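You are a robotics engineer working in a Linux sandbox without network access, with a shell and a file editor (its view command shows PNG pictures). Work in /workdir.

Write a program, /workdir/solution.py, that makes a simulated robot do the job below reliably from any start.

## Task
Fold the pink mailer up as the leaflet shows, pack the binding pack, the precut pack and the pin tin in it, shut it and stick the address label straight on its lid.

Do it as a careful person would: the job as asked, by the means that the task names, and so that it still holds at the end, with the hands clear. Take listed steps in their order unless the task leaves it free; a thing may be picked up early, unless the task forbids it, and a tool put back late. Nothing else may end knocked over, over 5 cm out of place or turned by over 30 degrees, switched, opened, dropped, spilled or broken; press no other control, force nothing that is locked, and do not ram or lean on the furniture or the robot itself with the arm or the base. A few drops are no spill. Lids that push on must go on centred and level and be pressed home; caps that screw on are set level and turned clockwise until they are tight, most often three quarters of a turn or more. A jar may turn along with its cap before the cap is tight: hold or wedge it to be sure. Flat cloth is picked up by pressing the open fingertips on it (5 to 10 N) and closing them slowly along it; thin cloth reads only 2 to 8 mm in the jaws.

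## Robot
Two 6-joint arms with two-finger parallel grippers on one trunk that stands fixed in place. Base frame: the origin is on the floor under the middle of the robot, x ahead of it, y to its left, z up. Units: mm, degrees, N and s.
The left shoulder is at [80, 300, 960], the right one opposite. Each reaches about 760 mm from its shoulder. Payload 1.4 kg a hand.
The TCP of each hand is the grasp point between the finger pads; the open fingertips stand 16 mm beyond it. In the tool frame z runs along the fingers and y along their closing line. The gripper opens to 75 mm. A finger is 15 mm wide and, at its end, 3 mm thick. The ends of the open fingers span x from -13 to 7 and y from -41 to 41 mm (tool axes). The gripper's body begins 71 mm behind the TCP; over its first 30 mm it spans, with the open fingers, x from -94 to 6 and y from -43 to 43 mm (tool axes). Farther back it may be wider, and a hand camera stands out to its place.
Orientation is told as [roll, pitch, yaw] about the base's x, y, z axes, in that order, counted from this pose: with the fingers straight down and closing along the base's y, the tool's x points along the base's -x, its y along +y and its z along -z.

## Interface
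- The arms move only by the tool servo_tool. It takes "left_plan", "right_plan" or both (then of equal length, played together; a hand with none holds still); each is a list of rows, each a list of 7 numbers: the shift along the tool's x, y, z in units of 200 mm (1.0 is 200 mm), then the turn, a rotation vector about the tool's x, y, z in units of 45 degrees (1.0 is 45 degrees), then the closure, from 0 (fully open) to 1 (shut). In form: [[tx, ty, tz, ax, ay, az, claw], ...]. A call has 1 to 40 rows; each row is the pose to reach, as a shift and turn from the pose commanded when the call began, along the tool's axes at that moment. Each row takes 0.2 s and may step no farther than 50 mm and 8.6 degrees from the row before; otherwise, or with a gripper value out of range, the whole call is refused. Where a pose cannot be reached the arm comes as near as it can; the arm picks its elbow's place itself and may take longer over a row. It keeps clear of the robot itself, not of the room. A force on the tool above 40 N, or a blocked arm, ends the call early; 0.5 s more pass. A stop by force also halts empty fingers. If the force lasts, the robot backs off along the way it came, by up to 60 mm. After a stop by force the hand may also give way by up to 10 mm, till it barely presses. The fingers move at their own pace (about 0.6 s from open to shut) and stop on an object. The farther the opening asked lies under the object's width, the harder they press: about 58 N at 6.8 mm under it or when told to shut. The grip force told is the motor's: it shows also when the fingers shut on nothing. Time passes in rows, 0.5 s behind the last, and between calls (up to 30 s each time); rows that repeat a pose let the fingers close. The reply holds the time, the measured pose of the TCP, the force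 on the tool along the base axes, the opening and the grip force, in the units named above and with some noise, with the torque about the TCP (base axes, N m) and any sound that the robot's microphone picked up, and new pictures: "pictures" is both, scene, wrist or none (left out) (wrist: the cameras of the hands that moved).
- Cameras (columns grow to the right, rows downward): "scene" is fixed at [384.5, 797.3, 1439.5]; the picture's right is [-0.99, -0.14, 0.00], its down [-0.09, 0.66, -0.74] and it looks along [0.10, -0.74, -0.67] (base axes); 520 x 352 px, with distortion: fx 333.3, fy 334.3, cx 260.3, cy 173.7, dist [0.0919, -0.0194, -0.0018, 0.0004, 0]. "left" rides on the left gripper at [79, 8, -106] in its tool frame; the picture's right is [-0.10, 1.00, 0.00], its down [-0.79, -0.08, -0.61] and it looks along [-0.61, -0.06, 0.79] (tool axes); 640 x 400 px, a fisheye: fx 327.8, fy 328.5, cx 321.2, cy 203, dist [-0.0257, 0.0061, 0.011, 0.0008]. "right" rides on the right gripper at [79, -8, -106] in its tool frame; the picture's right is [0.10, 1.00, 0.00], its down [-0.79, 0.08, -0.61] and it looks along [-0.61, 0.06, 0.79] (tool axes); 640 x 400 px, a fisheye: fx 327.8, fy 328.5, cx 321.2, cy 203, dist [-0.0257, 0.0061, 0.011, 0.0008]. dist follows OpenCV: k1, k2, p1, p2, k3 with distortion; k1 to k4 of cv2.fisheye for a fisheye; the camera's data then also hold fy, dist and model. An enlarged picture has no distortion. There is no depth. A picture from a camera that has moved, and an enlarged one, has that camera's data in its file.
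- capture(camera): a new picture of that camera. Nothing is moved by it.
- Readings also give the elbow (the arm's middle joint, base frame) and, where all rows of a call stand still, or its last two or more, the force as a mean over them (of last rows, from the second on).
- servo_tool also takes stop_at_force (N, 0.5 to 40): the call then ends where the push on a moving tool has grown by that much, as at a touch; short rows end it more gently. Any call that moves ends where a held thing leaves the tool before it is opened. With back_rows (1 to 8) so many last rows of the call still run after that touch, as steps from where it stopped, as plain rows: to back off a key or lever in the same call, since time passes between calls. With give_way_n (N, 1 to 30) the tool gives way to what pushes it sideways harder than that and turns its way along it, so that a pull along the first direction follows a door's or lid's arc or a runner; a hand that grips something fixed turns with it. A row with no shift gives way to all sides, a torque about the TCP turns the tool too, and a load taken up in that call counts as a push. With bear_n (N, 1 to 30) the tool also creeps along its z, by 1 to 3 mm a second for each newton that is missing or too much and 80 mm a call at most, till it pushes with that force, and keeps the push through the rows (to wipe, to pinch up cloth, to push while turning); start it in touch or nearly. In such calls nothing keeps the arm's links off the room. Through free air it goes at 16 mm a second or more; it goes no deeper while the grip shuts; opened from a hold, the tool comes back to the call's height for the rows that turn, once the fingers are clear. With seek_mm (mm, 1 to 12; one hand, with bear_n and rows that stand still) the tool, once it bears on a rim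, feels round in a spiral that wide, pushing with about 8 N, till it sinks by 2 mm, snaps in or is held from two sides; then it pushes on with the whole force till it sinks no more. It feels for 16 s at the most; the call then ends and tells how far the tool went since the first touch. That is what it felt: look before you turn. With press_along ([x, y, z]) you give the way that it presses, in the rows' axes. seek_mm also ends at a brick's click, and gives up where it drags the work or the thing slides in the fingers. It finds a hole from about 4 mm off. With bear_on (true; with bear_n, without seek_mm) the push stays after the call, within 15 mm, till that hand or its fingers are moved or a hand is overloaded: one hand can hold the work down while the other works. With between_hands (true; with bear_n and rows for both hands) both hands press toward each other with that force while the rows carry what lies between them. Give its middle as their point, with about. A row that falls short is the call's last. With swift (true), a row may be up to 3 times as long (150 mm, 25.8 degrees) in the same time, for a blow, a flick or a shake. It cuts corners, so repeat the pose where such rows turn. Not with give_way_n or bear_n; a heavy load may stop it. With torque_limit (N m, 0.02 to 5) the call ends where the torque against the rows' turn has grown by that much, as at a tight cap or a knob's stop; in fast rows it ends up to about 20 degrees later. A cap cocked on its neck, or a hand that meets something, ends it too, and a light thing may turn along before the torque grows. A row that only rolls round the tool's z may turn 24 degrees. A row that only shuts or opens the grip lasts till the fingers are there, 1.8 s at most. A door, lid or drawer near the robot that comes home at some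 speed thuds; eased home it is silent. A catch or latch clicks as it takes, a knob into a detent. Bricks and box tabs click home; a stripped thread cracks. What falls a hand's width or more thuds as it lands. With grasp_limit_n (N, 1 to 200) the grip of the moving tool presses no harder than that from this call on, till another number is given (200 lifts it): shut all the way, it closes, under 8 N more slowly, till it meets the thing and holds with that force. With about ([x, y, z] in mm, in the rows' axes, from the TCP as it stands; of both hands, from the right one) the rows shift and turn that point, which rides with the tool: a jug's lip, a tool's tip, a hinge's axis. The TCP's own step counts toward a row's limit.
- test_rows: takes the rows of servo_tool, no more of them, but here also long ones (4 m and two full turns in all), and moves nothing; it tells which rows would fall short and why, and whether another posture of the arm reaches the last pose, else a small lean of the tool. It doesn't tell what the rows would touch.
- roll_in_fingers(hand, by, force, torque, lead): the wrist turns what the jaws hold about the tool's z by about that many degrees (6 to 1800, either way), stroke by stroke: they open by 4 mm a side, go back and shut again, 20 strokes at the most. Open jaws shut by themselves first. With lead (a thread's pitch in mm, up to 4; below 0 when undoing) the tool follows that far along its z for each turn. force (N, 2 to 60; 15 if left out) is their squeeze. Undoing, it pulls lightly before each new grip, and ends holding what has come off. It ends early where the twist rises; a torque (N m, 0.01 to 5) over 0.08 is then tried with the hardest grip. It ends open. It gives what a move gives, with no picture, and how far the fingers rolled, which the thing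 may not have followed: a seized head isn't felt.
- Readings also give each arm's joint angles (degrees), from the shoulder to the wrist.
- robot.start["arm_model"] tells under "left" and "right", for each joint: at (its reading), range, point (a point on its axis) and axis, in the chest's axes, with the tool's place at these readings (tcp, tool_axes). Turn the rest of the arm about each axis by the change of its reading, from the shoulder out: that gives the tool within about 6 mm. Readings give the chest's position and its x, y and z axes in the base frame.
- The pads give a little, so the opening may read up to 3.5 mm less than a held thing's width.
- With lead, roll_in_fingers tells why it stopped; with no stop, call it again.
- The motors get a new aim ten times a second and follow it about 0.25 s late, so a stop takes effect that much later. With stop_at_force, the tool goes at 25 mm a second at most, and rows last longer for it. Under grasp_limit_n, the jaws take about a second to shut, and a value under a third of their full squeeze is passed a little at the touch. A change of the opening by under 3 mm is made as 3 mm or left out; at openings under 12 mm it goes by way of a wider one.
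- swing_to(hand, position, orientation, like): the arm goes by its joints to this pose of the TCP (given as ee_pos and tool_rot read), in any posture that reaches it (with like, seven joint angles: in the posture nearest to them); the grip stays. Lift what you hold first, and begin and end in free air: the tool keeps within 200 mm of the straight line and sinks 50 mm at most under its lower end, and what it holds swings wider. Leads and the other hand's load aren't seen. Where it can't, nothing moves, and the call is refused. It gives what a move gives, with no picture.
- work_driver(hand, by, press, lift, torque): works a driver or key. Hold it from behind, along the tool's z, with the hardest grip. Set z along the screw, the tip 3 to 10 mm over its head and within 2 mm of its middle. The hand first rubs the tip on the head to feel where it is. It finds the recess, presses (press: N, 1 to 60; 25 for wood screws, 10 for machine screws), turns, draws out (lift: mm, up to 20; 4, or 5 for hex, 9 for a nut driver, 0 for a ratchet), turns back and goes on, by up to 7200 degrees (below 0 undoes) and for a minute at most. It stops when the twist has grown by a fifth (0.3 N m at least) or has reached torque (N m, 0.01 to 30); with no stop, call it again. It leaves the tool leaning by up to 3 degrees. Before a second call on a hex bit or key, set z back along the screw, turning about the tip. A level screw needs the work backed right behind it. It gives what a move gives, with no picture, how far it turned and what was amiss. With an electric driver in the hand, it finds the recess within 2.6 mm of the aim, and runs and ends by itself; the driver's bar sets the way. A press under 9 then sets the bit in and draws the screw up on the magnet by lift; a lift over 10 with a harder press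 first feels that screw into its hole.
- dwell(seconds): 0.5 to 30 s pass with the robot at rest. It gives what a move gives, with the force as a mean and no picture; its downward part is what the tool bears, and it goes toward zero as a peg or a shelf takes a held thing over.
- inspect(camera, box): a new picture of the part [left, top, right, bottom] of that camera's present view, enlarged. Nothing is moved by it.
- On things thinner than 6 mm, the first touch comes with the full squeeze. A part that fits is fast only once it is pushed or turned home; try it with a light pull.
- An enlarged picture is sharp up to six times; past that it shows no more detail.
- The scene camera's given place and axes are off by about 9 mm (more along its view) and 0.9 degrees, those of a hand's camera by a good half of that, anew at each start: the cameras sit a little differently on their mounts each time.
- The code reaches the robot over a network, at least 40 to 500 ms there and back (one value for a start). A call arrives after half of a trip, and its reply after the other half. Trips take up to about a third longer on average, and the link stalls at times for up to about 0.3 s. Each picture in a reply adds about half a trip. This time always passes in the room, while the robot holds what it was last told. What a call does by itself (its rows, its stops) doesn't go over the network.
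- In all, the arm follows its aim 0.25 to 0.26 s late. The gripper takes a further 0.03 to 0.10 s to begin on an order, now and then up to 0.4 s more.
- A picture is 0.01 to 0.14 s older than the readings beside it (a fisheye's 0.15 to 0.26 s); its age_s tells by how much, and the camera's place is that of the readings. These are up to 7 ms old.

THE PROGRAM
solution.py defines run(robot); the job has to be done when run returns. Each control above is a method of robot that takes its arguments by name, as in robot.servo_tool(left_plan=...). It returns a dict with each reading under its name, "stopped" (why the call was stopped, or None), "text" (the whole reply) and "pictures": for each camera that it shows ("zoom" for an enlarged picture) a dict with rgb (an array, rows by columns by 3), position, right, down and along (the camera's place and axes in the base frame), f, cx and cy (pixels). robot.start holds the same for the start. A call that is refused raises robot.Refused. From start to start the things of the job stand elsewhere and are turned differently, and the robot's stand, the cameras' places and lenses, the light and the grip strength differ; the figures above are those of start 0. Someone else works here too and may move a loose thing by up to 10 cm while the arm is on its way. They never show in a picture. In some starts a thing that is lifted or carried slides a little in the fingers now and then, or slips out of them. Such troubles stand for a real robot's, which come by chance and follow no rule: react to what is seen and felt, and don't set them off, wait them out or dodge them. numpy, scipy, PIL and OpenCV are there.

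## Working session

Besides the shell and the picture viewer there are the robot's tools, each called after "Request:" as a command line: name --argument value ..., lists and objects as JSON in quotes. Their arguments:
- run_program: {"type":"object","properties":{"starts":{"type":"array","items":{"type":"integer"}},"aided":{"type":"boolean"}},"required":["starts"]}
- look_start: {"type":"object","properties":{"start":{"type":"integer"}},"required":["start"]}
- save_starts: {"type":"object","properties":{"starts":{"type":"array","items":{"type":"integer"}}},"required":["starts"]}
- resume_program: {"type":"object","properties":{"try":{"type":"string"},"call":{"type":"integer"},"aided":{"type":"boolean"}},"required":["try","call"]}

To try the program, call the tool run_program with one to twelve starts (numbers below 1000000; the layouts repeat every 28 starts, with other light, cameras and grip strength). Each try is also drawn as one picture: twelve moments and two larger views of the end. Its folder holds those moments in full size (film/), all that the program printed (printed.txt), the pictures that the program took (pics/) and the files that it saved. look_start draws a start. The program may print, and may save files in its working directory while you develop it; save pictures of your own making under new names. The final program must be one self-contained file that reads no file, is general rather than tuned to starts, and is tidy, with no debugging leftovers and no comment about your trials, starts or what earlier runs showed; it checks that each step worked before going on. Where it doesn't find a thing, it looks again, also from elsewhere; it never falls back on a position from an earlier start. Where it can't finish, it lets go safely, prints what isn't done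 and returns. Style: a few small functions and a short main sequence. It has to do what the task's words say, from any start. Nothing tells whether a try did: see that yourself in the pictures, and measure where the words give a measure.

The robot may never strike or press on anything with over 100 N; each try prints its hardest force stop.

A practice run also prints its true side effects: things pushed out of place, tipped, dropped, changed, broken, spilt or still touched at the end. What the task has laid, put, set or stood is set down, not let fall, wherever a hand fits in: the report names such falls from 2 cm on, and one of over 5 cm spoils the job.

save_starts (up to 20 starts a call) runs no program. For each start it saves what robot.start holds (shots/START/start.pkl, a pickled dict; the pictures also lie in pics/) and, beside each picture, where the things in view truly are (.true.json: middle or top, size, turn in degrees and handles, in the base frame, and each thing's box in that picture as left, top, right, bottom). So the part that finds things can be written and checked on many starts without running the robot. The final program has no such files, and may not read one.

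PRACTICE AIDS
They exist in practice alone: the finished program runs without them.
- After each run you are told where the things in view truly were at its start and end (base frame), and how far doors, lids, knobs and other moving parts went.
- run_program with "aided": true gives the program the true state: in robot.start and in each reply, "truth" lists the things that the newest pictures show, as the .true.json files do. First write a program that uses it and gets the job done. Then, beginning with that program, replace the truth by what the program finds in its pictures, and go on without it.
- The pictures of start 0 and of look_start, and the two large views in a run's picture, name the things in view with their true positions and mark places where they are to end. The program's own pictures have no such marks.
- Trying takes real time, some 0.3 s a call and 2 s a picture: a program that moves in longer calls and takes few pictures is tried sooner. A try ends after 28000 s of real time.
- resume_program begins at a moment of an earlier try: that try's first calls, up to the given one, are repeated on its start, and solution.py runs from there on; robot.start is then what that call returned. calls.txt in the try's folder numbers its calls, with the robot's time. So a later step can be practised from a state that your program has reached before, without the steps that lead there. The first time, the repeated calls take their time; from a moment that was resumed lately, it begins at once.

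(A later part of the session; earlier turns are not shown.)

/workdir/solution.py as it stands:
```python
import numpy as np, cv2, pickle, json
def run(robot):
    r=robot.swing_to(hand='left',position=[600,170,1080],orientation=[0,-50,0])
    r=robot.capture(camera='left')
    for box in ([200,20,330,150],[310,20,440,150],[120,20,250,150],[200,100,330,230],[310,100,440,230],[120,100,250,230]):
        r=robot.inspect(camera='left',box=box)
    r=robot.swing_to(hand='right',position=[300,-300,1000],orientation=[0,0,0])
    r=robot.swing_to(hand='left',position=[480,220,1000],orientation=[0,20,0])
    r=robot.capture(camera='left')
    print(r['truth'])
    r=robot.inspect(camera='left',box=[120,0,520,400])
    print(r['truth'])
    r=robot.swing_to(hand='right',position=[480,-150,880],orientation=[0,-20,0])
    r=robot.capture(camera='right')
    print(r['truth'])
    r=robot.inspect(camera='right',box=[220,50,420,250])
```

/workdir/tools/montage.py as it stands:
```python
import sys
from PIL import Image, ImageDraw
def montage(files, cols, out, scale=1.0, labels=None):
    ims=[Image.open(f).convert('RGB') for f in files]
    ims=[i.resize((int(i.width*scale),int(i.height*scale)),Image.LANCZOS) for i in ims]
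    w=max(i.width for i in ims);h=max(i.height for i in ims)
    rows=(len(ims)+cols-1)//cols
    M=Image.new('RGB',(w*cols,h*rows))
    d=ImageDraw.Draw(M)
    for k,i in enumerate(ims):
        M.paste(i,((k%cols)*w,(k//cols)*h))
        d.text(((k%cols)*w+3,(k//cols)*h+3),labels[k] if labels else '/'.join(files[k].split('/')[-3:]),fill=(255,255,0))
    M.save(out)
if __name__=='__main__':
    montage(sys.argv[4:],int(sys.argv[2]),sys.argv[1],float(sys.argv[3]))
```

```bash
cd /workdir; mkdir -p src; cat > src/kin.py <<'E'
import numpy as np
import cv2
from scipy.spatial.transform import Rotation

DOWN = np.diag([-1.0, 1.0, -1.0])
SIDE = {'left': 1.0, 'right': -1.0}
Q_LOW = np.array([-148.0, -88, 2, -88, 2, -118])
Q_HIGH = np.array([173.0, 118, 175, 88, 178, 118])


def vec(*a):
    return np.array(a, float)


def unit(v):
    return np.asarray(v, float) / np.linalg.norm(v)


def rot(axis, deg):
    return Rotation.from_rotvec(unit(axis) * np.radians(deg)).as_matrix()


def pose(p=(0, 0, 0), R=np.eye(3)):
    T = np.eye(4)
    T[:3, :3], T[:3, 3] = R, p
    return T


def inv(T):
    return pose(-T[:3, :3].T @ T[:3, 3], T[:3, :3].T)


def apply(T, p):
    return np.asarray(p, float) @ T[:3, :3].T + T[:3, 3]


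def rpy_to_R(rpy):
    return Rotation.from_euler('xyz', rpy, degrees=True).as_matrix() @ DOWN


def R_to_rpy(R):
    return Rotation.from_matrix(R @ DOWN).as_euler('xyz', degrees=True)


def rotvec(R):
    return np.degrees(Rotation.from_matrix(R).as_rotvec())


def joint_frames(hand, q):
    """Points on and directions of the six joint axes, and the tool's pose, at joint angles q."""
    s = SIDE[hand]
    pts = [(60, 300 * s, 919), (80, 300 * s, 960), (80, 300 * s, 1224), (20, 300 * s, 1469), (20, 300 * s, 1543), (20, 300 * s, 1543)]
    axes = [(0, 0, -s), (0, 1, 0), (0, 1, 0), (0, 1, 0), (-s, 0, 0), (0, 1 if s > 0 else 1, 0)]
    T, P, A = np.eye(4), [], []
    for p, a, d in zip(pts, axes, q):
        P.append(apply(T, p))
        A.append(T[:3, :3] @ a)
        R = rot(a, d)
        T = T @ pose(p - R @ p, R)
    tool = pose((64, 133.7 * s, 1543), np.array([[1, 0, 0], [0, 0, -s], [0, s, 0]]))
    return np.array(P), np.array(A), T @ tool


def ik(hand, T):
    """Joint angles for a tool pose, and the margin to the nearest limit (degrees; below 0: out of reach)."""
    s = SIDE[hand]
    R = T[:3, :3]
    w = apply(T, (-44, 0, -166.3)) - (60, 300 * s, 960)
    az = np.arctan2(w[1], w[0])
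    out, across = vec(np.cos(az), np.sin(az), 0), vec(-np.sin(az), np.cos(az), 0)
    z = R[:, 2]
    pitch = np.arctan2(z @ out, z[2])
    q5 = np.degrees(np.arccos(np.clip(-s * (z @ across), -1, 1)))
    r = np.hypot(w[0], w[1]) - 20 - 74 * np.sin(pitch)
    h = w[2] - 74 * np.cos(pitch)
    d, a, b, bend = np.hypot(r, h), 264.0, 252.2, np.arctan2(60, 245)
    c = (d * d - a * a - b * b) / (2 * a * b)
    e = np.arccos(np.clip(c, -1, 1))
    q2 = np.arctan2(r, h) - np.arctan2(b * np.sin(e), a + b * np.cos(e))
    q4 = (np.degrees(pitch - q2 - e - bend) + 180) % 360 - 180
    x0 = np.cos(pitch) * out - np.sin(pitch) * vec(0, 0, 1)
    q6 = -s * np.degrees(np.arctan2(np.cross(x0, R[:, 0]) @ z, x0 @ R[:, 0]))
    q = vec(-s * np.degrees(az), np.degrees(q2), np.degrees(e + bend), q4, q5, q6)
    stretch = (a + b - 6 - d) / 2
    return q, min((q - Q_LOW).min(), (Q_HIGH - q).min(), stretch)
E
python3 - <<'E'
import sys; sys.path.insert(0,'src')
from kin import *
import pickle
np.set_printoptions(precision=2,suppress=True,linewidth=200)
for s in (0,5,27):
    d=pickle.load(open(f'shots/{s}/start.pkl','rb'))
    for h in SIDE:
        q=np.delete(d[h+'_joint angles'],2)
        T=joint_frames(h,q)[2]
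        print(q,T[:3,3]-d[h+'_ee_pos'],R_to_rpy(T[:3,:3])-d[h+'_tool_rot'],ik(h,T))
T=pose([519.9, 198.7, 1000.2],rpy_to_R([-0.4, -35.1, 0.1]));print(ik('left',T))
rng=np.random.default_rng(0)
for h in SIDE:
  for i in range(3):
    q=rng.uniform([-40,0,40,-60,30,-100],[60,60,120,80,150,100]); print(q, ik(h,joint_frames(h,q)[2]))
E
```

```text
[ 0.2  4.7 96.4 78.8 90.2  0.2] [ 0.02  0.05 -0.25] [-0.   0.1 -0. ] (array([ 0.2 ,  4.71, 96.39, 78.8 , 90.2 ,  0.2 ]), np.float64(9.198826400321309))
[48.7 26.5 70.8 81.6 89.6 48.6] [ 0.14 -0.33 -0.03] [-0.01  0.07 -0.  ] (array([48.7 , 26.51, 70.78, 81.61, 89.6 , 48.6 ]), np.float64(6.394111220240461))
[-20.8   6.1 104.3  69.5  91.  -20.5] [-0.2  -0.03 -0.24] [-0.03  0.06  0.  ] (array([-20.8 ,   6.11, 104.29,  69.5 ,  91.  , -20.5 ]), np.float64(18.50008476239674))
[ 1.1  9.4 99.9 70.5 89.6  1.2] [0.34 0.09 0.47] [ 0.   -0.09  0.  ] (array([ 1.1 ,  9.41, 99.89, 70.5 , 89.6 ,  1.2 ]), np.float64(17.49938657720088))
[-27.7  24.8  80.2  74.3  91.3 -27.5] [-0.12  0.04  0.24] [ 0.08 -0.02  0.01] (array([-27.7 ,  24.81,  80.19,  74.3 ,  91.3 , -27.5 ]), np.float64(13.696039740562583))
[-41.1   4.5  97.1  78.2  90.9 -41. ] [ 0.24 -0.   -0.24] [-0.01 -0.06 -0.1 ] (array([-41.1 ,   4.51,  97.09,  78.2 ,  90.9 , -41.  ]), np.float64(9.79893900906336))
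(array([14.06, 22.1 , 77.56, 45.99, 97.69, 11.65]), np.float64(35.95465658088946))
[ 23.7   16.19  43.28 -57.69 127.59  82.55] (array([ 23.7 ,  16.2 ,  43.24, -57.67, 127.59,  82.55]), np.float64(5.491432290252874))
[ 20.66  43.77  83.49  70.91 127.9  -99.45] (array([ 20.66,  43.78,  83.48,  70.91, 127.9 , -99.45]), np.float64(17.086506479585353))
[ 45.74   2.02  98.37 -35.41 133.58   8.29] (array([ 45.74,   2.02,  98.36, -35.41, 133.58,   8.29]), np.float64(44.41852931801358))
[-10.03  25.36  42.27 -42.6  110.47  29.44] (array([-10.03,  25.38,  42.23, -42.58, 110.47,  29.44]), np.float64(4.920601555953908))
[ 21.54  23.02 119.78  77.32 112.27  30.09] (array([ 21.54,  23.03, 119.77,  77.31, 112.27,  30.09]), np.float64(10.685658044973309))
[ 28.84  23.34  50.81  41.01  93.04 -37.95] (array([ 28.84,  23.35,  50.78,  41.02,  93.04, -37.95]), np.float64(10.345152696362135))
```

```bash
cd /workdir; cat > src/dev_motion.py <<'E'
import pickle, json

class Rig:
    def __init__(self, robot):
        self.robot = robot
        self.last = robot.start
        self.cmd = {h: self.read(h) for h in SIDE}
        self.claw = {h: float(np.clip(1 - robot.start[h + '_finger_gap'] / 75, 0, 1)) for h in SIDE}
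        for h in SIDE:
            if self.claw[h] > 0.93: self.claw[h] = 1.0
            if self.claw[h] < 0.03: self.claw[h] = 0.0
        self.log = []
        self.n = 0

    def call(self, name, **kw):
        self.n += 1
        r = getattr(self.robot, name)(**kw)
        if 'left_ee_pos' in r:
            self.last = r
        self.log.append((self.n, name, kw, r, {h: self.cmd[h].copy() for h in SIDE}))
        return r

    def save(self):
        pickle.dump(self.log, open('log.pkl', 'wb'))

    def read(self, h):
        return pose(self.last[h + '_ee_pos'], rpy_to_R(self.last[h + '_tool_rot']))

    def swing(self, h, T):
        self.cmd[h] = T.copy()
        return self.call('swing_to', hand=h, position=list(map(float, T[:3, 3])), orientation=list(map(float, R_to_rpy(T[:3, :3]))))

    def move(self, paths, step=30.0, turn=7.0, hold=0, claw=None, **kw):
        """paths: hand -> list of poses (equal length)."""
        claw = claw or {}
        self.claw.update(claw)
        hands = list(paths)
        prev = {h: self.cmd[h] for h in hands}
        seq = {h: [] for h in hands}
        for k in range(len(paths[hands[0]])):
            n = 1
            for h in hands:
                D = inv(prev[h]) @ paths[h][k]
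                n = max(n, int(np.ceil(max(np.linalg.norm(D[:3, 3]) / step, np.linalg.norm(rotvec(D[:3, :3])) / turn))))
            for h in hands:
                D = inv(prev[h]) @ paths[h][k]
                rv = np.radians(rotvec(D[:3, :3]))
                for i in range(1, n + 1):
                    seq[h].append(prev[h] @ pose(D[:3, 3] * i / n, Rotation.from_rotvec(rv * i / n).as_matrix()))
                prev[h] = paths[h][k]
        for h in hands:
            seq[h] += [seq[h][-1]] * hold
        for a in range(0, len(seq[hands[0]]), 40):
            plans = {}
            for h in hands:
                rows = []
                for T in seq[h][a:a + 40]:
                    D = inv(self.cmd[h]) @ T
                    rows.append([float(v) for v in (*D[:3, 3] / 200, *rotvec(D[:3, :3]) / 45, self.claw[h])])
                plans[h + '_plan'] = rows
                self.cmd[h] = seq[h][a:a + 40][-1]
            r = self.call('servo_tool', **plans, **kw)
            if r['stopped']:
                print('  stopped:', r['stopped'])
                for h in hands:
                    self.cmd[h] = self.read(h)
                break
        return r

    def go(self, h, *Ts, claw=None, **kw):
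        return self.move({h: list(Ts)}, claw=None if claw is None else {h: claw}, **kw)

    def show(self, h, tag=''):
        D = self.read(h)
        print(f'[{self.n}] {tag} {h} t={self.last["time_s"]} pos', np.round(D[:3, 3], 1), 'read-cmd', np.round(D[:3, 3] - self.cmd[h][:3, 3], 1),
              np.round(rotvec(D[:3, :3] @ self.cmd[h][:3, :3].T), 1), 'F', self.last[h + '_wrist_force'], 'gap', self.last[h + '_finger_gap'])


def P(x, y, z, roll=0, pitch=0, yaw=0):
    return pose((x, y, z), rpy_to_R([roll, pitch, yaw]))
E
cat > tools/mk.sh <<'E'
#!/bin/bash
# usage: mk.sh part1 part2 ... -> solution.py
cd /workdir; cat "$@" > solution.py; python3 -m py_compile solution.py
E
chmod +x tools/mk.sh; mkdir -p exp
cat > exp/e1.py <<'E'

def run(robot):
    g = Rig(robot)
    try:
        g.go('right', P(300, -300, 980)); g.show('right')
        for T in [P(400, 200, 950, 0, 10, 0), P(400, 200, 880, 0, 0, 0), P(450, 300, 880, 0, -10, 0), P(450, 300, 880, 0, -10, 40), P(450, 300, 880, 0, -10, -40),
                  P(450, 100, 860, 0, -10, -30), P(350, 100, 860, 0, 0, 0), P(350, 300, 860, 0, 0, 0), P(400, 250, 820, 20, 0, 0), P(400, 150, 820, -20, 0, 0),
                  P(500, 250, 820, 0, -40, 0), P(350, 200, 800, 0, -50, 0), P(420, 200, 800, 0, 0, 90), P(420, 200, 800, 0, 0, -90), P(400, 200, 950, 0, 10, 0)]:
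            print(ik('left', T))
            r = g.go('left', T, pictures='wrist'); g.show('left')
        print(r['text'])
        g.call('inspect', camera='left', box=[160, 0, 480, 320])
        g.go('left', P(300, 400, 980))
        g.call('inspect', camera='scene', box=[150, 150, 350, 300])
        for T in [P(380, 100, 900, 0, 0, 30), P(400, 50, 850, 0, -10, 40), P(350, 100, 820, 0, -30, 60), P(380, 50, 820, 20, 0, 0), P(380, 50, 800, 0, 0, 90), P(480, -150, 880, 0, -20, 0), P(480, -150, 820, 0, -70, 0)]:
            print(ik('right', T))
            r = g.go('right', T, pictures='wrist'); g.show('right')
        g.call('inspect', camera='right', box=[220, 100, 420, 300])
    finally:
        g.save()
E
tools/mk.sh src/kin.py src/dev_motion.py exp/e1.py
```

```text
(no output)
```

Request:
run_program --starts '[3]' --aided true

```text
start 3: the program ran to its end; ended at 63 s after 27 calls; force stops 0; side effects: none; picture: runs/005_start3/film.png
truly, at the start (base frame, mm): pink mailer middle [418.0, 45.0, 741.0], turned -67.0 degrees; binding pack middle [386.0, -327.0, 748.0], turned -99.0 degrees; pink mailer inside top [422.0, 47.0, 742.0], turned -67.0 degrees; precut pack middle [388.0, 339.0, 748.0], turned -50.0 degrees; pin tin middle [493.0, 286.0, 748.0], turned -81.0 degrees; address label middle [609.0, -232.0, 815.0], turned -79.0 degrees; pink mailer left wall top middle [357.0, 191.0, 741.0], turned to 0.0 degrees (shut 90.0, open 0.0); pink mailer left inner wall middle [344.0, 221.0, 741.0], turned to 0.0 degrees (shut 90.0, open 0.0); pink mailer left outer wall middle [370.0, 160.0, 741.0], turned to -0.0 degrees (shut 90.0, open 0.0); pink mailer right front ear middle [382.0, -97.0, 741.0], turned to -0.0 degrees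 (shut 90.0, open 0.0); pink mailer left back ear middle [454.0, 187.0, 741.0], turned to 0.0 degrees (shut 90.0, open 0.0); pink mailer front wall middle [336.0, 10.0, 741.0], turned to 0.0 degrees (shut 90.0, open 0.0); pink mailer left front ear middle [292.0, 119.0, 741.0], turned to -0.0 degrees (shut 90.0, open 0.0); pink mailer right outer wall middle [466.0, -70.0, 741.0], turned to -0.0 degrees (shut 90.0, open 0.0); pink mailer right wall top middle [479.0, -100.0, 741.0], turned to 0.0 degrees (shut 90.0, open 0.0); pink mailer right inner wall middle [492.0, -131.0, 741.0], turned to 0.0 degrees (shut 90.0, open 0.0)
truly, at the end (base frame, mm): pink mailer middle [418.0, 45.0, 741.0], turned -67.0 degrees; binding pack middle [386.0, -327.0, 748.0], turned -99.0 degrees; pink mailer inside top [422.0, 47.0, 742.0], turned -67.0 degrees; precut pack middle [388.0, 339.0, 748.0], turned -50.0 degrees; pin tin middle [493.0, 286.0, 748.0], turned -81.0 degrees; address label middle [609.0, -232.0, 815.0], turned -79.0 degrees; pink mailer right inner wall middle [492.0, -131.0, 741.0], turned to 0.0 degrees (shut 90.0, open 0.0); pink mailer right wall top middle [479.0, -100.0, 741.0], turned to 0.0 degrees (shut 90.0, open 0.0); pink mailer right front ear middle [382.0, -97.0, 741.0], turned to -0.0 degrees (shut 90.0, open 0.0); pink mailer right outer wall middle [466.0, -70.0, 741.0], turned to -0.0 degrees (shut 90.0, open 0.0); label feeder middle [646.0, -225.0, 777.0], turned -79.0 degrees; pink mailer right back ear middle [544.0, -29.0, 741.0], turned to 0.0 degrees (shut 90.0, open 0.0); pink mailer front wall middle [336.0, 10.0, 741.0], turned to 0.0 degrees (shut 90.0, open 0.0); thread guide middle [485.0, -478.0, 753.0], turned -180.0 degrees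; pink mailer left inner wall middle [344.0, 221.0, 741.0], turned to 0.0 degrees (shut 90.0, open 0.0); pink mailer right lid wing middle [625.0, 15.0, 741.0], turned to 0.0 degrees (shut 90.0, open 0.0)
truly, parts that move: pink mailer left wall top turns from 90 (shut) to 0 (open) degrees: 0 at the start, 0 to 0 on the way, 0 at the end; pink mailer left inner wall turns from 90 (shut) to 0 (open) degrees: 0 at the start, 0 to 0 on the way, 0 at the end; pink mailer left outer wall turns from 90 (shut) to 0 (open) degrees: -0 at the start, -0 to -0 on the way, -0 at the end; pink mailer right front ear turns from 90 (shut) to 0 (open) degrees: -0 at the start, -0 to -0 on the way, -0 at the end; pink mailer left back ear turns from 90 (shut) to 0 (open) degrees: 0 at the start, 0 to 0 on the way, 0 at the end; pink mailer front wall turns from 90 (shut) to 0 (open) degrees: 0 at the start, 0 to 0 on the way, 0 at the end; pink mailer left front ear turns from 90 (shut) to 0 (open) degrees: -0 at the start, -0 to -0 on the way, -0 at the end; pink mailer right outer wall turns from 90 (shut) to 0 (open) degrees: -0 at the start, -0 to -0 on the way, -0 at the end
0.6 -0.3] F [2.5, -1.3, -0.8] gap 75.1
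time_s: 39.8
left_ee_pos: [397.7, 200.9, 946.1]
left_tool_rot: [0.4, 9.4, -0.2]
left_wrist_force: [2.5, -1.3, -0.8]
left_moment: [-0.01, -0.03, -0.04]
left_finger_gap: 75.1
left_grip_force: 0.1
left_joint angles: [13.8, 37.3, 0.0, 65.1, 86.8, 88.2, 13.5]
left_elbow: [235.1, 257.1, 1170.0]
right_ee_pos: [300.2, -300.7, 979.1]
right_tool_rot: [0.0, -0.2, -0.1]
right_wrist_force: [0.9, 0.2, 0.2]
right_moment: [-0.01, -0.02, 0.0]
right_finger_gap: 75.1
right_grip_force: 0.0
right_joint angles: [-0.2, 2.5, 0.0, 102.3, 75.1, 90.0, -0.1]
right_elbow: [91.0, -300.3, 1224.0]
left joints allow a turn about the tool's z of: [130.0, -100.0]
chest position: [0.1, -0.2, 960.0]
chest axes: [[1.0, 0.0, 0.0], [0.0, 1.0, 0.0], [0.0, 0.0, 1.0]]
(array([49.68238624, 71.32581664, 13.76078511, 94.91339825, 90.        ,
       19.68238624]), np.float64(-26.454956319686517))
[20]  right t=46.2 pos [373.9  39.2 908.2] read-cmd [ -6.1 -60.8   8.2] [ 2.2 -2.  -5. ] F [-7.3, -8.4, -3.6] gap 75.1
(array([45.66284742, 55.58397322, 51.56648503, 62.89736609, 90.98179101,
        5.57736263]), np.float64(10.91204684845681))
[21]  right t=47.6 pos [379.4 -19.7 860.7] read-cmd [-20.6 -69.7  10.7] [ 0.1  0.3 -5.2] F [6.0, 4.4, -0.8] gap 75.1
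(array([53.46319588, 39.36599016, 91.24056807, 19.55499405, 86.73692005,
       -5.66717486]), np.float64(53.749462173789425))
[22]  right t=49.5 pos [337.3  33.  831.2] read-cmd [-12.7 -67.   11.2] [-0.  -0.1 -5.6] F [2.4, 3.2, -1.0] gap 75.1
(array([38.84381062, 47.64147588, 76.89543117, 42.60385402, 74.55071418,
       40.59530259]), np.float64(35.17049415235053))
[23]  right t=52.5 pos [361.2 -17.5 834. ] read-cmd [-18.8 -67.5  14. ] [ 0.2 -0.7 -4.9] F [-5.4, -2.0, 0.6] gap 75.1
(array([ 50.91709214,  64.23074561,  47.38644836,  68.38280603,
        90.        , -39.08290786]), np.float64(8.026656948736758))
[24]  right t=56.2 pos [362.6 -15.6 814. ] read-cmd [-17.4 -65.6  14. ] [ 0.7 -0.1 -5.5] F [0.2, 0.3, 0.4] gap 75.1
(array([20.34765346, 32.72302236, 84.97567105, 43.45866254, 96.83010767,
       19.21301796]), np.float64(44.54133746030726))
[25]  right t=59.9 pos [ 441.4 -225.   888. ] read-cmd [-38.6 -75.    8. ] [ 0.4  0.4 -4.6] F [-0.9, 0.4, -2.7] gap 75.1
(array([ 28.28303025,  32.29523203, 141.25406535, -61.09338238,
       116.43947052,  10.4273728 ]), np.float64(26.906617621272204))
[26]  right t=62.4 pos [ 444.6 -227.5  833.2] read-cmd [-35.4 -77.5  13.2] [ 0.7 -0.4 -5.3] F [1.1, 1.9, 3.4] gap 75.1
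```

```bash
cd /workdir; ls runs; R=$(ls -d runs/* | tail -1); ls $R; cat $R/printed.txt
```

```text
003_start0
004_start0
005_start3
calls.txt
film
film.png
log.pkl
pics
printed.txt
solution.py
[1]  right t=2.1 pos [ 300.8 -300.6  979.4] read-cmd [ 0.8 -0.6 -0.6] [-0.  -0.2 -0.1] F [1.1, 1.0, 0.6] gap 75.1
(array([13.63624839, 38.62374617, 62.22401265, 88.87581839, 87.65372556,
       13.4366502 ]), np.float64(-0.875818387947163))
[2]  left t=3.2 pos [398.2 198.8 950.5] read-cmd [-1.8 -1.2  0.5] [ 0.1 -0.8  0.2] F [-8.2, 2.3, -2.1] gap 75.1
(array([14.59657553, 30.44078698, 88.79900071, 60.76021231, 90.        ,
       14.59657553]), np.float64(27.239787688643048))
[3]  left t=4.8 pos [399.2 202.7 878.3] read-cmd [-0.8  2.7 -1.7] [-0.2 -0.1  0.2] F [7.0, -2.7, 0.4] gap 75.1
(array([-0.        , 29.07962459, 89.95358274, 50.96679268, 90.        ,
       -0.        ]), np.float64(37.033207320505824))
[4]  left t=6.5 pos [448.  300.3 876.6] read-cmd [-2.   0.3 -3.4] [ 0.2 -0.1  0. ] F [3.9, -0.4, -1.0] gap 75.1
(array([-1.32700734, 28.94297119, 90.06021725, 53.15857558, 96.22933597,
       38.24581197]), np.float64(34.84142442433159))
[5]  left t=8.6 pos [450.1 298.8 877.4] read-cmd [ 0.1 -1.2 -2.6] [ 0.  -0.5 -0.3] F [2.5, -0.5, 0.3] gap 75.1
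(array([  1.32700734,  28.94297119,  90.06021725,  53.15857558,
        83.77066403, -38.24581197]), np.float64(34.84142442433159))
[6]  left t=11.9 pos [449.4 301.9 877.2] read-cmd [-0.6  1.9 -2.8] [ 0.3 -0.5  0.6] F [-1.7, 0.0, -0.4] gap 75.1
(array([27.24064368, 41.13332339, 75.11846254, 53.75957505, 89.52102243,
       -2.71749882]), np.float64(33.10306495327467))
[7]  left t=14.2 pos [447.8 100.2 859.8] read-cmd [-2.2  0.2 -0.2] [-0.3 -0.5 -0.1] F [-6.2, 3.1, -0.4] gap 75.1
(array([30.91327568, 30.22204923, 93.91633037, 55.8616204 , 90.        ,
       30.91327568]), np.float64(32.13837959816698))
[8]  left t=16.1 pos [351.5 100.1 857.5] read-cmd [ 1.5  0.1 -2.5] [-0.  -0.7 -0.2] F [5.8, -2.8, -0.1] gap 75.1
(array([ -0.        ,  19.1523042 , 110.23758636,  50.61010944,
        90.        ,  -0.        ]), np.float64(37.38989056242238))
[9]  left t=18.4 pos [347.7 300.9 856.2] read-cmd [-2.3  0.9 -3.8] [ 0.6 -0.2  0.1] F [2.0, -0.5, 0.7] gap 75.1
(array([ 15.55337369,  38.08137612,  93.54622999,  53.94643741,
       109.23817174,  16.49878691]), np.float64(34.053562592535116))
[10]  left t=19.8 pos [398.6 249.8 819. ] read-cmd [-1.4 -0.2 -1. ] [-0.2 -1.  -0.2] F [-5.9, 1.9, 0.6] gap 75.1
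(array([13.63138335, 34.82287814, 99.10149428, 41.17288338, 70.5863314 ,
       14.47052376]), np.float64(46.827116620497094))
[11]  left t=21.9 pos [398.4 151.2 818.4] read-cmd [-1.6  1.2 -1.6] [ 0.4 -0.4 -0.1] F [3.0, 0.0, 0.9] gap 75.1
(array([  7.76216087,  25.3497374 , 119.57491778,  -4.66516908,
        94.98044222,   5.96120368]), np.float64(55.425082221946894))
[12]  left t=24.2 pos [498.6 248.3 818.7] read-cmd [-1.4 -1.7 -1.3] [-0.2 -0.4 -0.2] F [2.4, -1.7, 0.3] gap 75.1
(array([ 27.64839673,   8.23855466, 161.18244545, -35.97224678,
       110.82278301,  18.61007193]), np.float64(13.817554552250499))
[13]  left t=26.3 pos [349.3 201.9 796.6] read-cmd [-0.7  1.9 -3.4] [ 0.1 -0.  -0.4] F [2.1, -1.2, -2.3] gap 75.1
(array([  8.84181456,  31.48194367, 107.33002274,  41.18803358,
        90.        ,  98.84181456]), np.float64(19.158185439808335))
[14]  left t=30.2 pos [418.5 199.9 799.2] read-cmd [-1.5 -0.1 -0.8] [ 0.3 -0.7 -0.4] F [-4.9, 1.1, 1.0] gap 75.1
(array([ 21.80140949,  35.71429255, 100.15531444,  44.13039301,
        90.        , -68.19859051]), np.float64(43.869606988215196))
[15]  left t=36.3 pos [418.9 201.3 797. ] read-cmd [-1.1  1.3 -3. ] [0.3 0.  0.3] F [-0.9, -0.4, -1.5] gap 75.1
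(array([13.63624839, 38.62374617, 62.22401265, 88.87581839, 87.65372556,
       13.4366502 ]), np.float64(-0.875818387947163))
[16]  left t=39.8 pos [397.7 200.9 946.1] read-cmd [-2.3  0.9 -3.9] [ 0.4 -0.6 -0.3] F [2.5, -1.3, -0.8] gap 75.1
time_s: 39.8
left_ee_pos: [397.7, 200.9, 946.1]
left_tool_rot: [0.4, 9.4, -0.2]
left_wrist_force: [2.5, -1.3, -0.8]
left_moment: [-0.01, -0.03, -0.04]
left_finger_gap: 75.1
left_grip_force: 0.1
left_joint angles: [13.8, 37.3, 0.0, 65.1, 86.8, 88.2, 13.5]
left_elbow: [235.1, 257.1, 1170.0]
right_ee_pos: [300.2, -300.7, 979.1]
right_tool_rot: [0.0, -0.2, -0.1]
right_wrist_force: [0.9, 0.2, 0.2]
right_moment: [-0.01, -0.02, 0.0]
right_finger_gap: 75.1
right_grip_force: 0.0
right_joint angles: [-0.2, 2.5, 0.0, 102.3, 75.1, 90.0, -0.1]
right_elbow: [91.0, -300.3, 1224.0]
left joints allow a turn about the tool's z of: [130.0, -100.0]
chest position: [0.1, -0.2, 960.0]
chest axes: [[1.0, 0.0, 0.0], [0.0, 1.0, 0.0], [0.0, 0.0, 1.0]]
(array([49.68238624, 71.32581664, 13.76078511, 94.91339825, 90.        ,
       19.68238624]), np.float64(-26.454956319686517))
[20]  right t=46.2 pos [373.9  39.2 908.2] read-cmd [ -6.1 -60.8   8.2] [ 2.2 -2.  -5. ] F [-7.3, -8.4, -3.6] gap 75.1
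(array([45.66284742, 55.58397322, 51.56648503, 62.89736609, 90.98179101,
        5.57736263]), np.float64(10.91204684845681))
[21]  right t=47.6 pos [379.4 -19.7 860.7] read-cmd [-20.6 -69.7  10.7] [ 0.1  0.3 -5.2] F [6.0, 4.4, -0.8] gap 75.1
(array([53.46319588, 39.36599016, 91.24056807, 19.55499405, 86.73692005,
       -5.66717486]), np.float64(53.749462173789425))
[22]  right t=49.5 pos [337.3  33.  831.2] read-cmd [-12.7 -67.   11.2] [-0.  -0.1 -5.6] F [2.4, 3.2, -1.0] gap 75.1
(array([38.84381062, 47.64147588, 76.89543117, 42.60385402, 74.55071418,
       40.59530259]), np.float64(35.17049415235053))
[23]  right t=52.5 pos [361.2 -17.5 834. ] read-cmd [-18.8 -67.5  14. ] [ 0.2 -0.7 -4.9] F [-5.4, -2.0, 0.6] gap 75.1
(array([ 50.91709214,  64.23074561,  47.38644836,  68.38280603,
        90.        , -39.08290786]), np.float64(8.026656948736758))
[24]  right t=56.2 pos [362.6 -15.6 814. ] read-cmd [-17.4 -65.6  14. ] [ 0.7 -0.1 -5.5] F [0.2, 0.3, 0.4] gap 75.1
(array([20.34765346, 32.72302236, 84.97567105, 43.45866254, 96.83010767,
       19.21301796]), np.float64(44.54133746030726))
[25]  right t=59.9 pos [ 441.4 -225.   888. ] read-cmd [-38.6 -75.    8. ] [ 0.4  0.4 -4.6] F [-0.9, 0.4, -2.7] gap 75.1
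(array([ 28.28303025,  32.29523203, 141.25406535, -61.09338238,
       116.43947052,  10.4273728 ]), np.float64(26.906617621272204))
[26]  right t=62.4 pos [ 444.6 -227.5  833.2] read-cmd [-35.4 -77.5  13.2] [ 0.7 -0.4 -5.3] F [1.1, 1.9, 3.4] gap 75.1
```

```bash
cd /workdir; R=runs/005_start3; ls $R/pics | grep png | tr '\n' ' '; python3 tools/montage.py view/a.png 3 1 $R/pics/{002,003,007,008,011,014}_left.png $R/pics/{020,025,026}_right.png; python3 - <<'E'
import pickle
L=pickle.load(open('/workdir/runs/005_start3/log.pkl','rb'))
for n,name,kw,r,cmd in L:
    if n in(20,): print(r['text'][:1500]); print(r.keys()); print(r['truth'])
E
```

```text
000_left.png 000_right.png 000_scene.png 002_left.png 003_left.png 004_left.png 006_left.png 007_left.png 009_left.png 010_left.png 011_left.png 013_left.png 014_left.png 015_left.png 017_left.png 018_left.png 020_left.png 022_left.png 023_zoom.png 026_zoom.png 027_right.png 028_right.png 029_right.png 031_right.png 032_right.png 034_right.png 035_right.png 037_zoom.png time_s: 46.2
left_ee_pos: [298.2, 398.6, 977.1]
left_tool_rot: [0.1, 0.0, 0.3]
left_wrist_force: [1.8, 0.3, 0.5]
left_moment: [0.02, 0.04, 0.02]
left_finger_gap: 75.1
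left_grip_force: 0.2
left_joint angles: [-19.3, 5.8, 0.0, 99.1, 75.0, 90.1, -19.0]
left_elbow: [103.9, 315.0, 1223.0]
right_ee_pos: [373.9, 39.2, 908.2]
right_tool_rot: [1.0, -2.8, 25.0]
right_wrist_force: [-7.3, -8.4, -3.6]
right_moment: [0.15, -0.2, 0.03]
right_finger_gap: 75.1
right_grip_force: 0.0
right_joint angles: [45.3, 57.8, 0.0, 34.6, 84.6, 90.1, 20.4]
right_elbow: [231.0, -127.0, 1100.9]
right hand out of reach, approached as far as the arm can: row 12 (row 12: joint 4 at its end (1 is at the shoulder); short by 12.0 mm and 1.0 degrees)
right joints allow a turn about the tool's z of: [100.0, -140.0]
chest position: [0.1, -0.2, 960.0]
chest axes: [[1.0, 0.0, 0.0], [0.0, 1.0, 0.0], [0.0, 0.0, 1.0]]
dict_keys(['stopped', 'text', 'time_s', 'left_ee_pos', 'left_tool_rot', 'left_wrist_force', 'left_moment', 'left_finger_gap', 'left_grip_force', 'left_joint angles', 'left_elbow', 'right_ee_pos', 'right_tool_rot', 'right_wrist_force', 'right_moment', 'right_finger_gap', 'right_grip_force', 'right_joint angles', 'right_elbow', 'right hand out of reach, approached as far as the arm can', "right joints allow a turn about the tool's z of", 'chest position', 'chest axes', 'truth', 'pictures'])
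[{'name': 'pink mailer', 'centre': [418.0, 45.0, 741.0], 'size': [186.0, 117.0, 2.0], 'yaw': -67.0, 'tilt': 0, 'foot_top_z': [740.0, 742.0]}, {'name': 'binding pack', 'centre': [386.0, -327.0, 748.0], 'size': [80.0, 40.0, 16.0], 'yaw': -99.0, 'tilt': 0, 'foot_top_z': [740.0, 756.0]}, {'name': 'pink mailer inside', 'top': [422.0, 47.0, 742.0], 'size': [147.0, 91.0], 'yaw': -67.0}, {'name': 'precut pack', 'centre': [388.0, 339.0, 748.0], 'size': [52.0, 52.0, 17.0], 'yaw': -50.0, 'tilt': 0, 'foot_top_z': [740.0, 757.0]}, {'name': 'pin tin', 'centre': [493.0, 286.0, 748.0], 'size': [60.0, 36.0, 16.0], 'yaw': -81.0, 'tilt': 0, 'foot_top_z': [740.0, 756.0]}, {'name': 'address label', 'centre': [609.0, -232.0, 815.0], 'size': [60.0, 90.0, 0.0], 'yaw': -79.0, 'tilt': 0, 'foot_top_z': [814.0, 816.0]}, {'name': 'pink mailer front wall', 'centre': [336.0, 10.0, 741.0], 'moves': 'turns', 'axis': [-0.39, 0.92, 0.0], 'pivot': [364.0, 22.0, 741.0], 'now': 0.0, 'shut_open': [90.0, 0.0]}, {'name': 'pink mailer left front ear', 'centre': [292.0, 119.0, 741.0], 'handles': [[287.0, 139.0, 741.0]], 'moves': 'turns', 'axis': [0.92, 0.39, 0.0], 'pivot': [300.0, 94.0, 741.0], 'now': -0.0, 'shut_open': [90.0, 0.0]}, {'name': 'pink mailer right front ear', 'centre': [382.0, -97.0, 741.0], 'handles': [[394.0, -114.0, 741.0]], 'moves': 'turns', 'axis': [-0.92, -0.39, 0.0], 'pivot': [370.0, -74.0, 741.0], 'now': -0.0, 'shut_open': [90.0, 0.0]}, {'name': 'pink mailer left outer wall', 'centre': [370.0, 160.0, 741.0], 'moves': 'turns', 'axis': [0.92, 0.39, 0.0], 'pivot': [382.0, 131.0, 741.0], 'now': -0.0, 'shut_open': [90.0, 0.0]}, {'name': 'pink mailer back wall', 'centre': [501.0, 80.0, 741.0], 'moves': 'turns', 'axis': [0.39, -0.92, 0.0], 'pivot': [472.0, 68.0, 741.0], 'now': -0.0, 'shut_open': [90.0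, 0.0]}, {'name': 'pink mailer right outer wall', 'centre': [466.0, -70.0, 741.0], 'moves': 'turns', 'axis': [-0.92, -0.39, 0.0], 'pivot': [454.0, -41.0, 741.0], 'now': -0.0, 'shut_open': [90.0, 0.0]}, {'name': 'pink mailer left wall top', 'centre': [357.0, 191.0, 741.0], 'moves': 'turns', 'axis': [0.92, 0.39, 0.0], 'pivot': [358.0, 188.0, 741.0], 'now': 0.0, 'shut_open': [90.0, 0.0]}, {'name': 'pink mailer right wall top', 'centre': [479.0, -100.0, 741.0], 'moves': 'turns', 'axis': [-0.92, -0.39, 0.0], 'pivot': [478.0, -98.0, 741.0], 'now': 0.0, 'shut_open': [90.0, 0.0]}, {'name': 'pink mailer left back ear', 'centre': [454.0, 187.0, 741.0], 'handles': [[442.0, 204.0, 741.0]], 'moves': 'turns', 'axis': [0.92, 0.39, 0.0], 'pivot': [466.0, 164.0, 741.0], 'now': 0.0, 'shut_open': [90.0, 0.0]}, {'name': 'pink mailer right back ear', 'centre': [544.0, -29.0, 741.0], 'handles': [[549.0, -49.0, 741.0]], 'moves': 'turns', 'axis': [-0.92, -0.39, 0.0], 'pivot': [536.0, -4.0, 741.0], 'now': 0.0, 'shut_open': [90.0, 0.0]}]Traceback (most recent call last):
  File "/workdir/tools/montage.py", line 15, in <module>
    montage(sys.argv[4:],int(sys.argv[2]),sys.argv[1],float(sys.argv[3]))
    ~~~~~~~^^^^^^^^^^^^^^^^^^^^^^^^^^^^^^^^^^^^^^^^^^^^^^^^^^^^^^^^^^^^^^
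  File "/workdir/tools/montage.py", line 4, in montage
    ims=[Image.open(f).convert('RGB') for f in files]
         ~~~~~~~~~~^^^
    fp = builtins.open(filename, "rb")
FileNotFoundError: [Errno 2] No such file or directory: 'runs/005_start3/pics/008_left.png'
```

View /workdir/view/a.png

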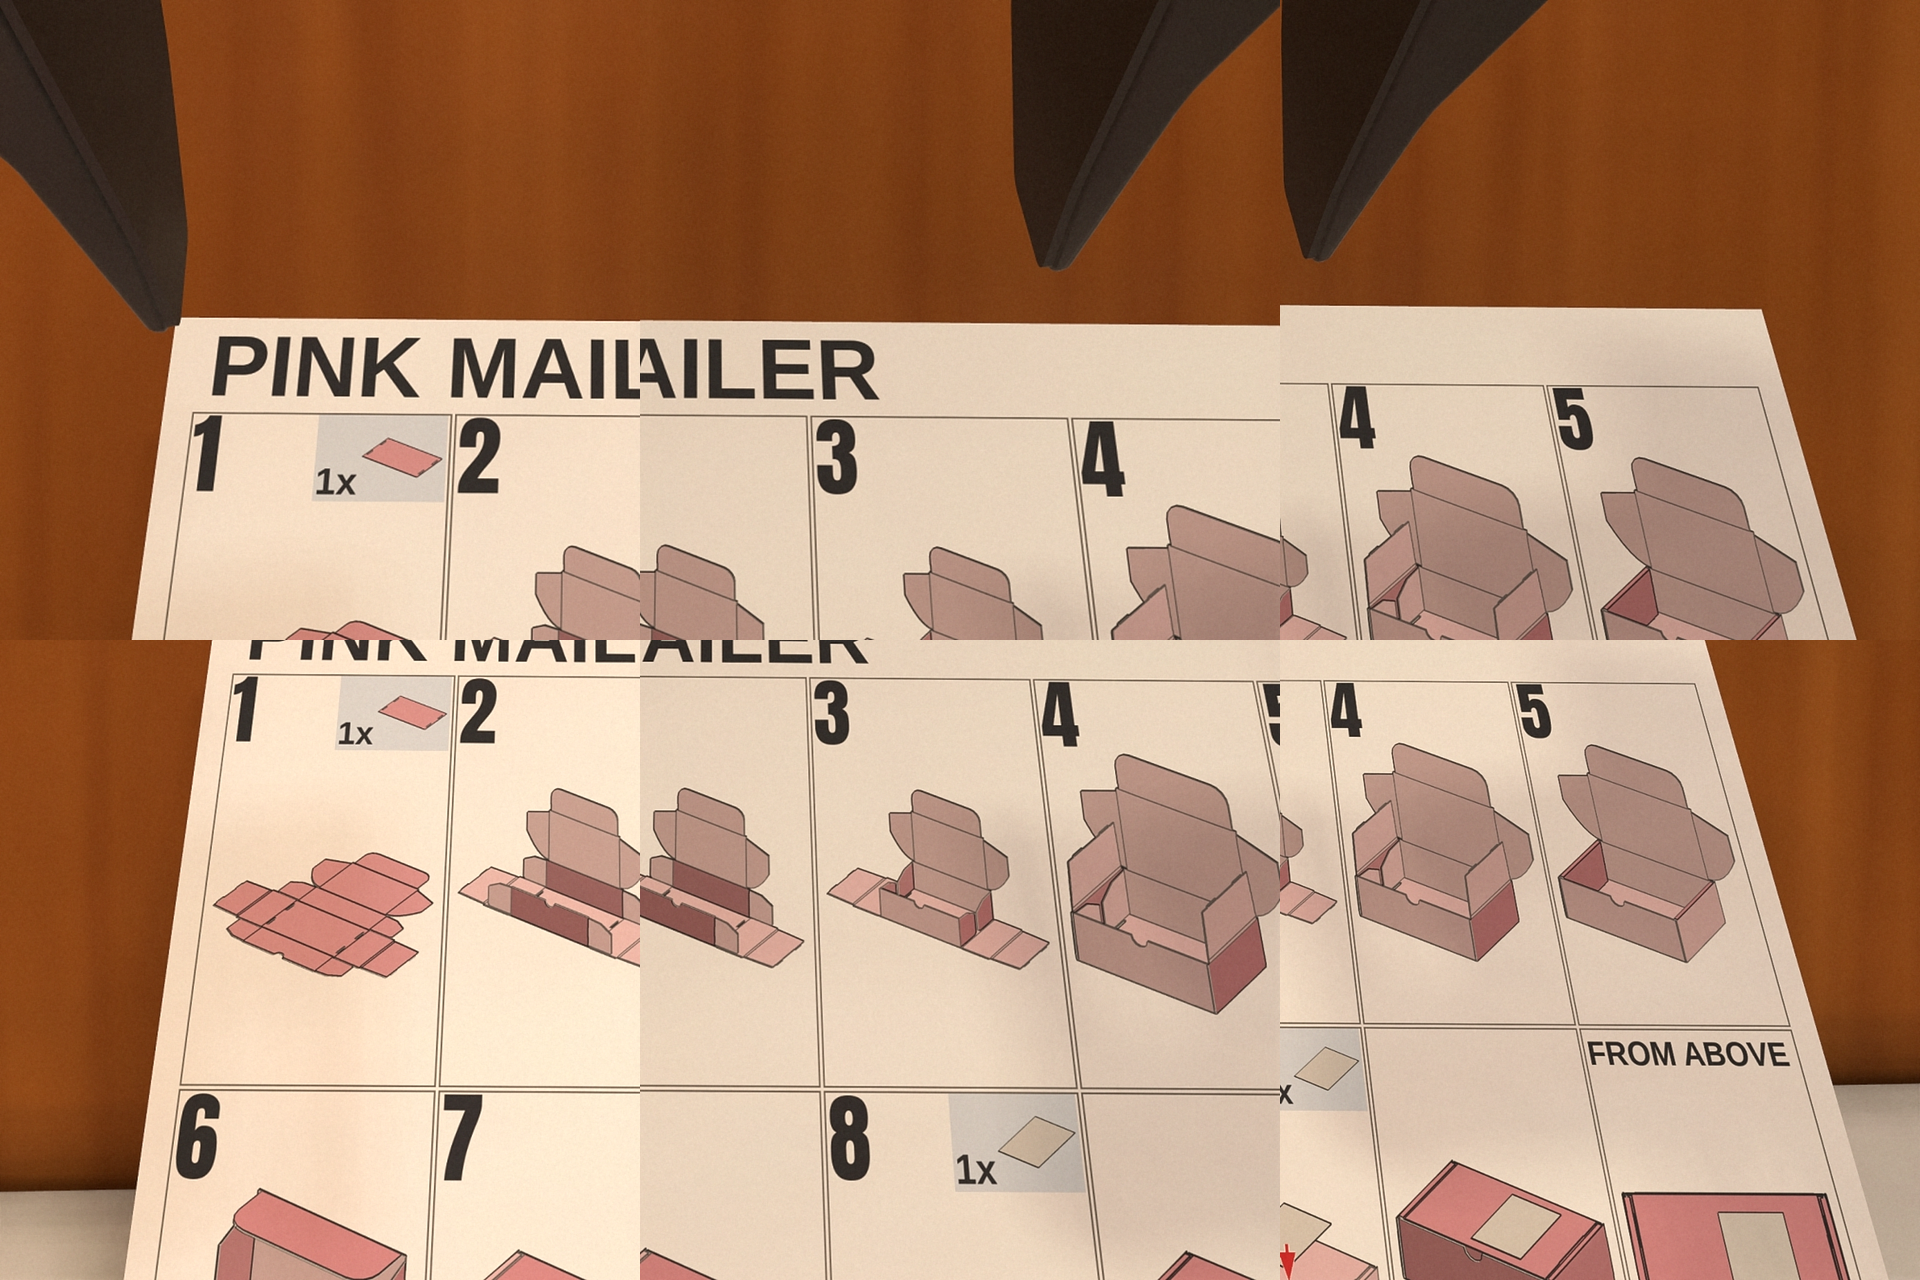

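```bash
cd /workdir; cat > tools/lp.py <<'E'
# montage of logged pictures: lp.py RUN cols scale n1 n2 ... (call numbers; ranges a-b)
import sys,pickle,glob
from PIL import Image, ImageDraw
run=glob.glob(f'/workdir/runs/{int(sys.argv[1]):03d}_*')[0] if sys.argv[1].isdigit() else (sorted(glob.glob('/workdir/runs/*'))[-1] if sys.argv[1]=='last' else sys.argv[1])
cols=int(sys.argv[2]);sc=float(sys.argv[3])
want=[]
for a in sys.argv[4:]:
    if '-' in a: x,y=a.split('-');want+=list(range(int(x),int(y)+1))
    else: want.append(int(a))
L=pickle.load(open(run+'/log.pkl','rb'))
ims=[]
for e in L:
    if want and e[0] not in want: continue
    for c,p in (e[3].get('pictures') or {}).items():
        i=Image.fromarray(p['rgb'])
        if c in('left','right') or (c=='zoom' and e[2].get('camera')!='scene'): i=i.rotate(180)
        s=sc*min(640/i.width,400/i.height)
        i=i.resize((int(i.width*s),int(i.height*s)),Image.LANCZOS)
        ImageDraw.Draw(i).text((3,3),f'{e[0]} {c}',fill=(255,255,0));ims.append(i)
w=max(i.width for i in ims);h=max(i.height for i in ims)
M=Image.new('RGB',(w*min(cols,len(ims)),h*((len(ims)+cols-1)//cols)))
for k,i in enumerate(ims): M.paste(i,((k%cols)*w,(k//cols)*h))
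M.save('/workdir/view/a.png');print(len(ims),M.size)
E
rm view/a.png; python3 tools/lp.py 5 3 0.9 2 3 7 8 14 17 19 26 27
```

```text
9 (1728, 1080)
```

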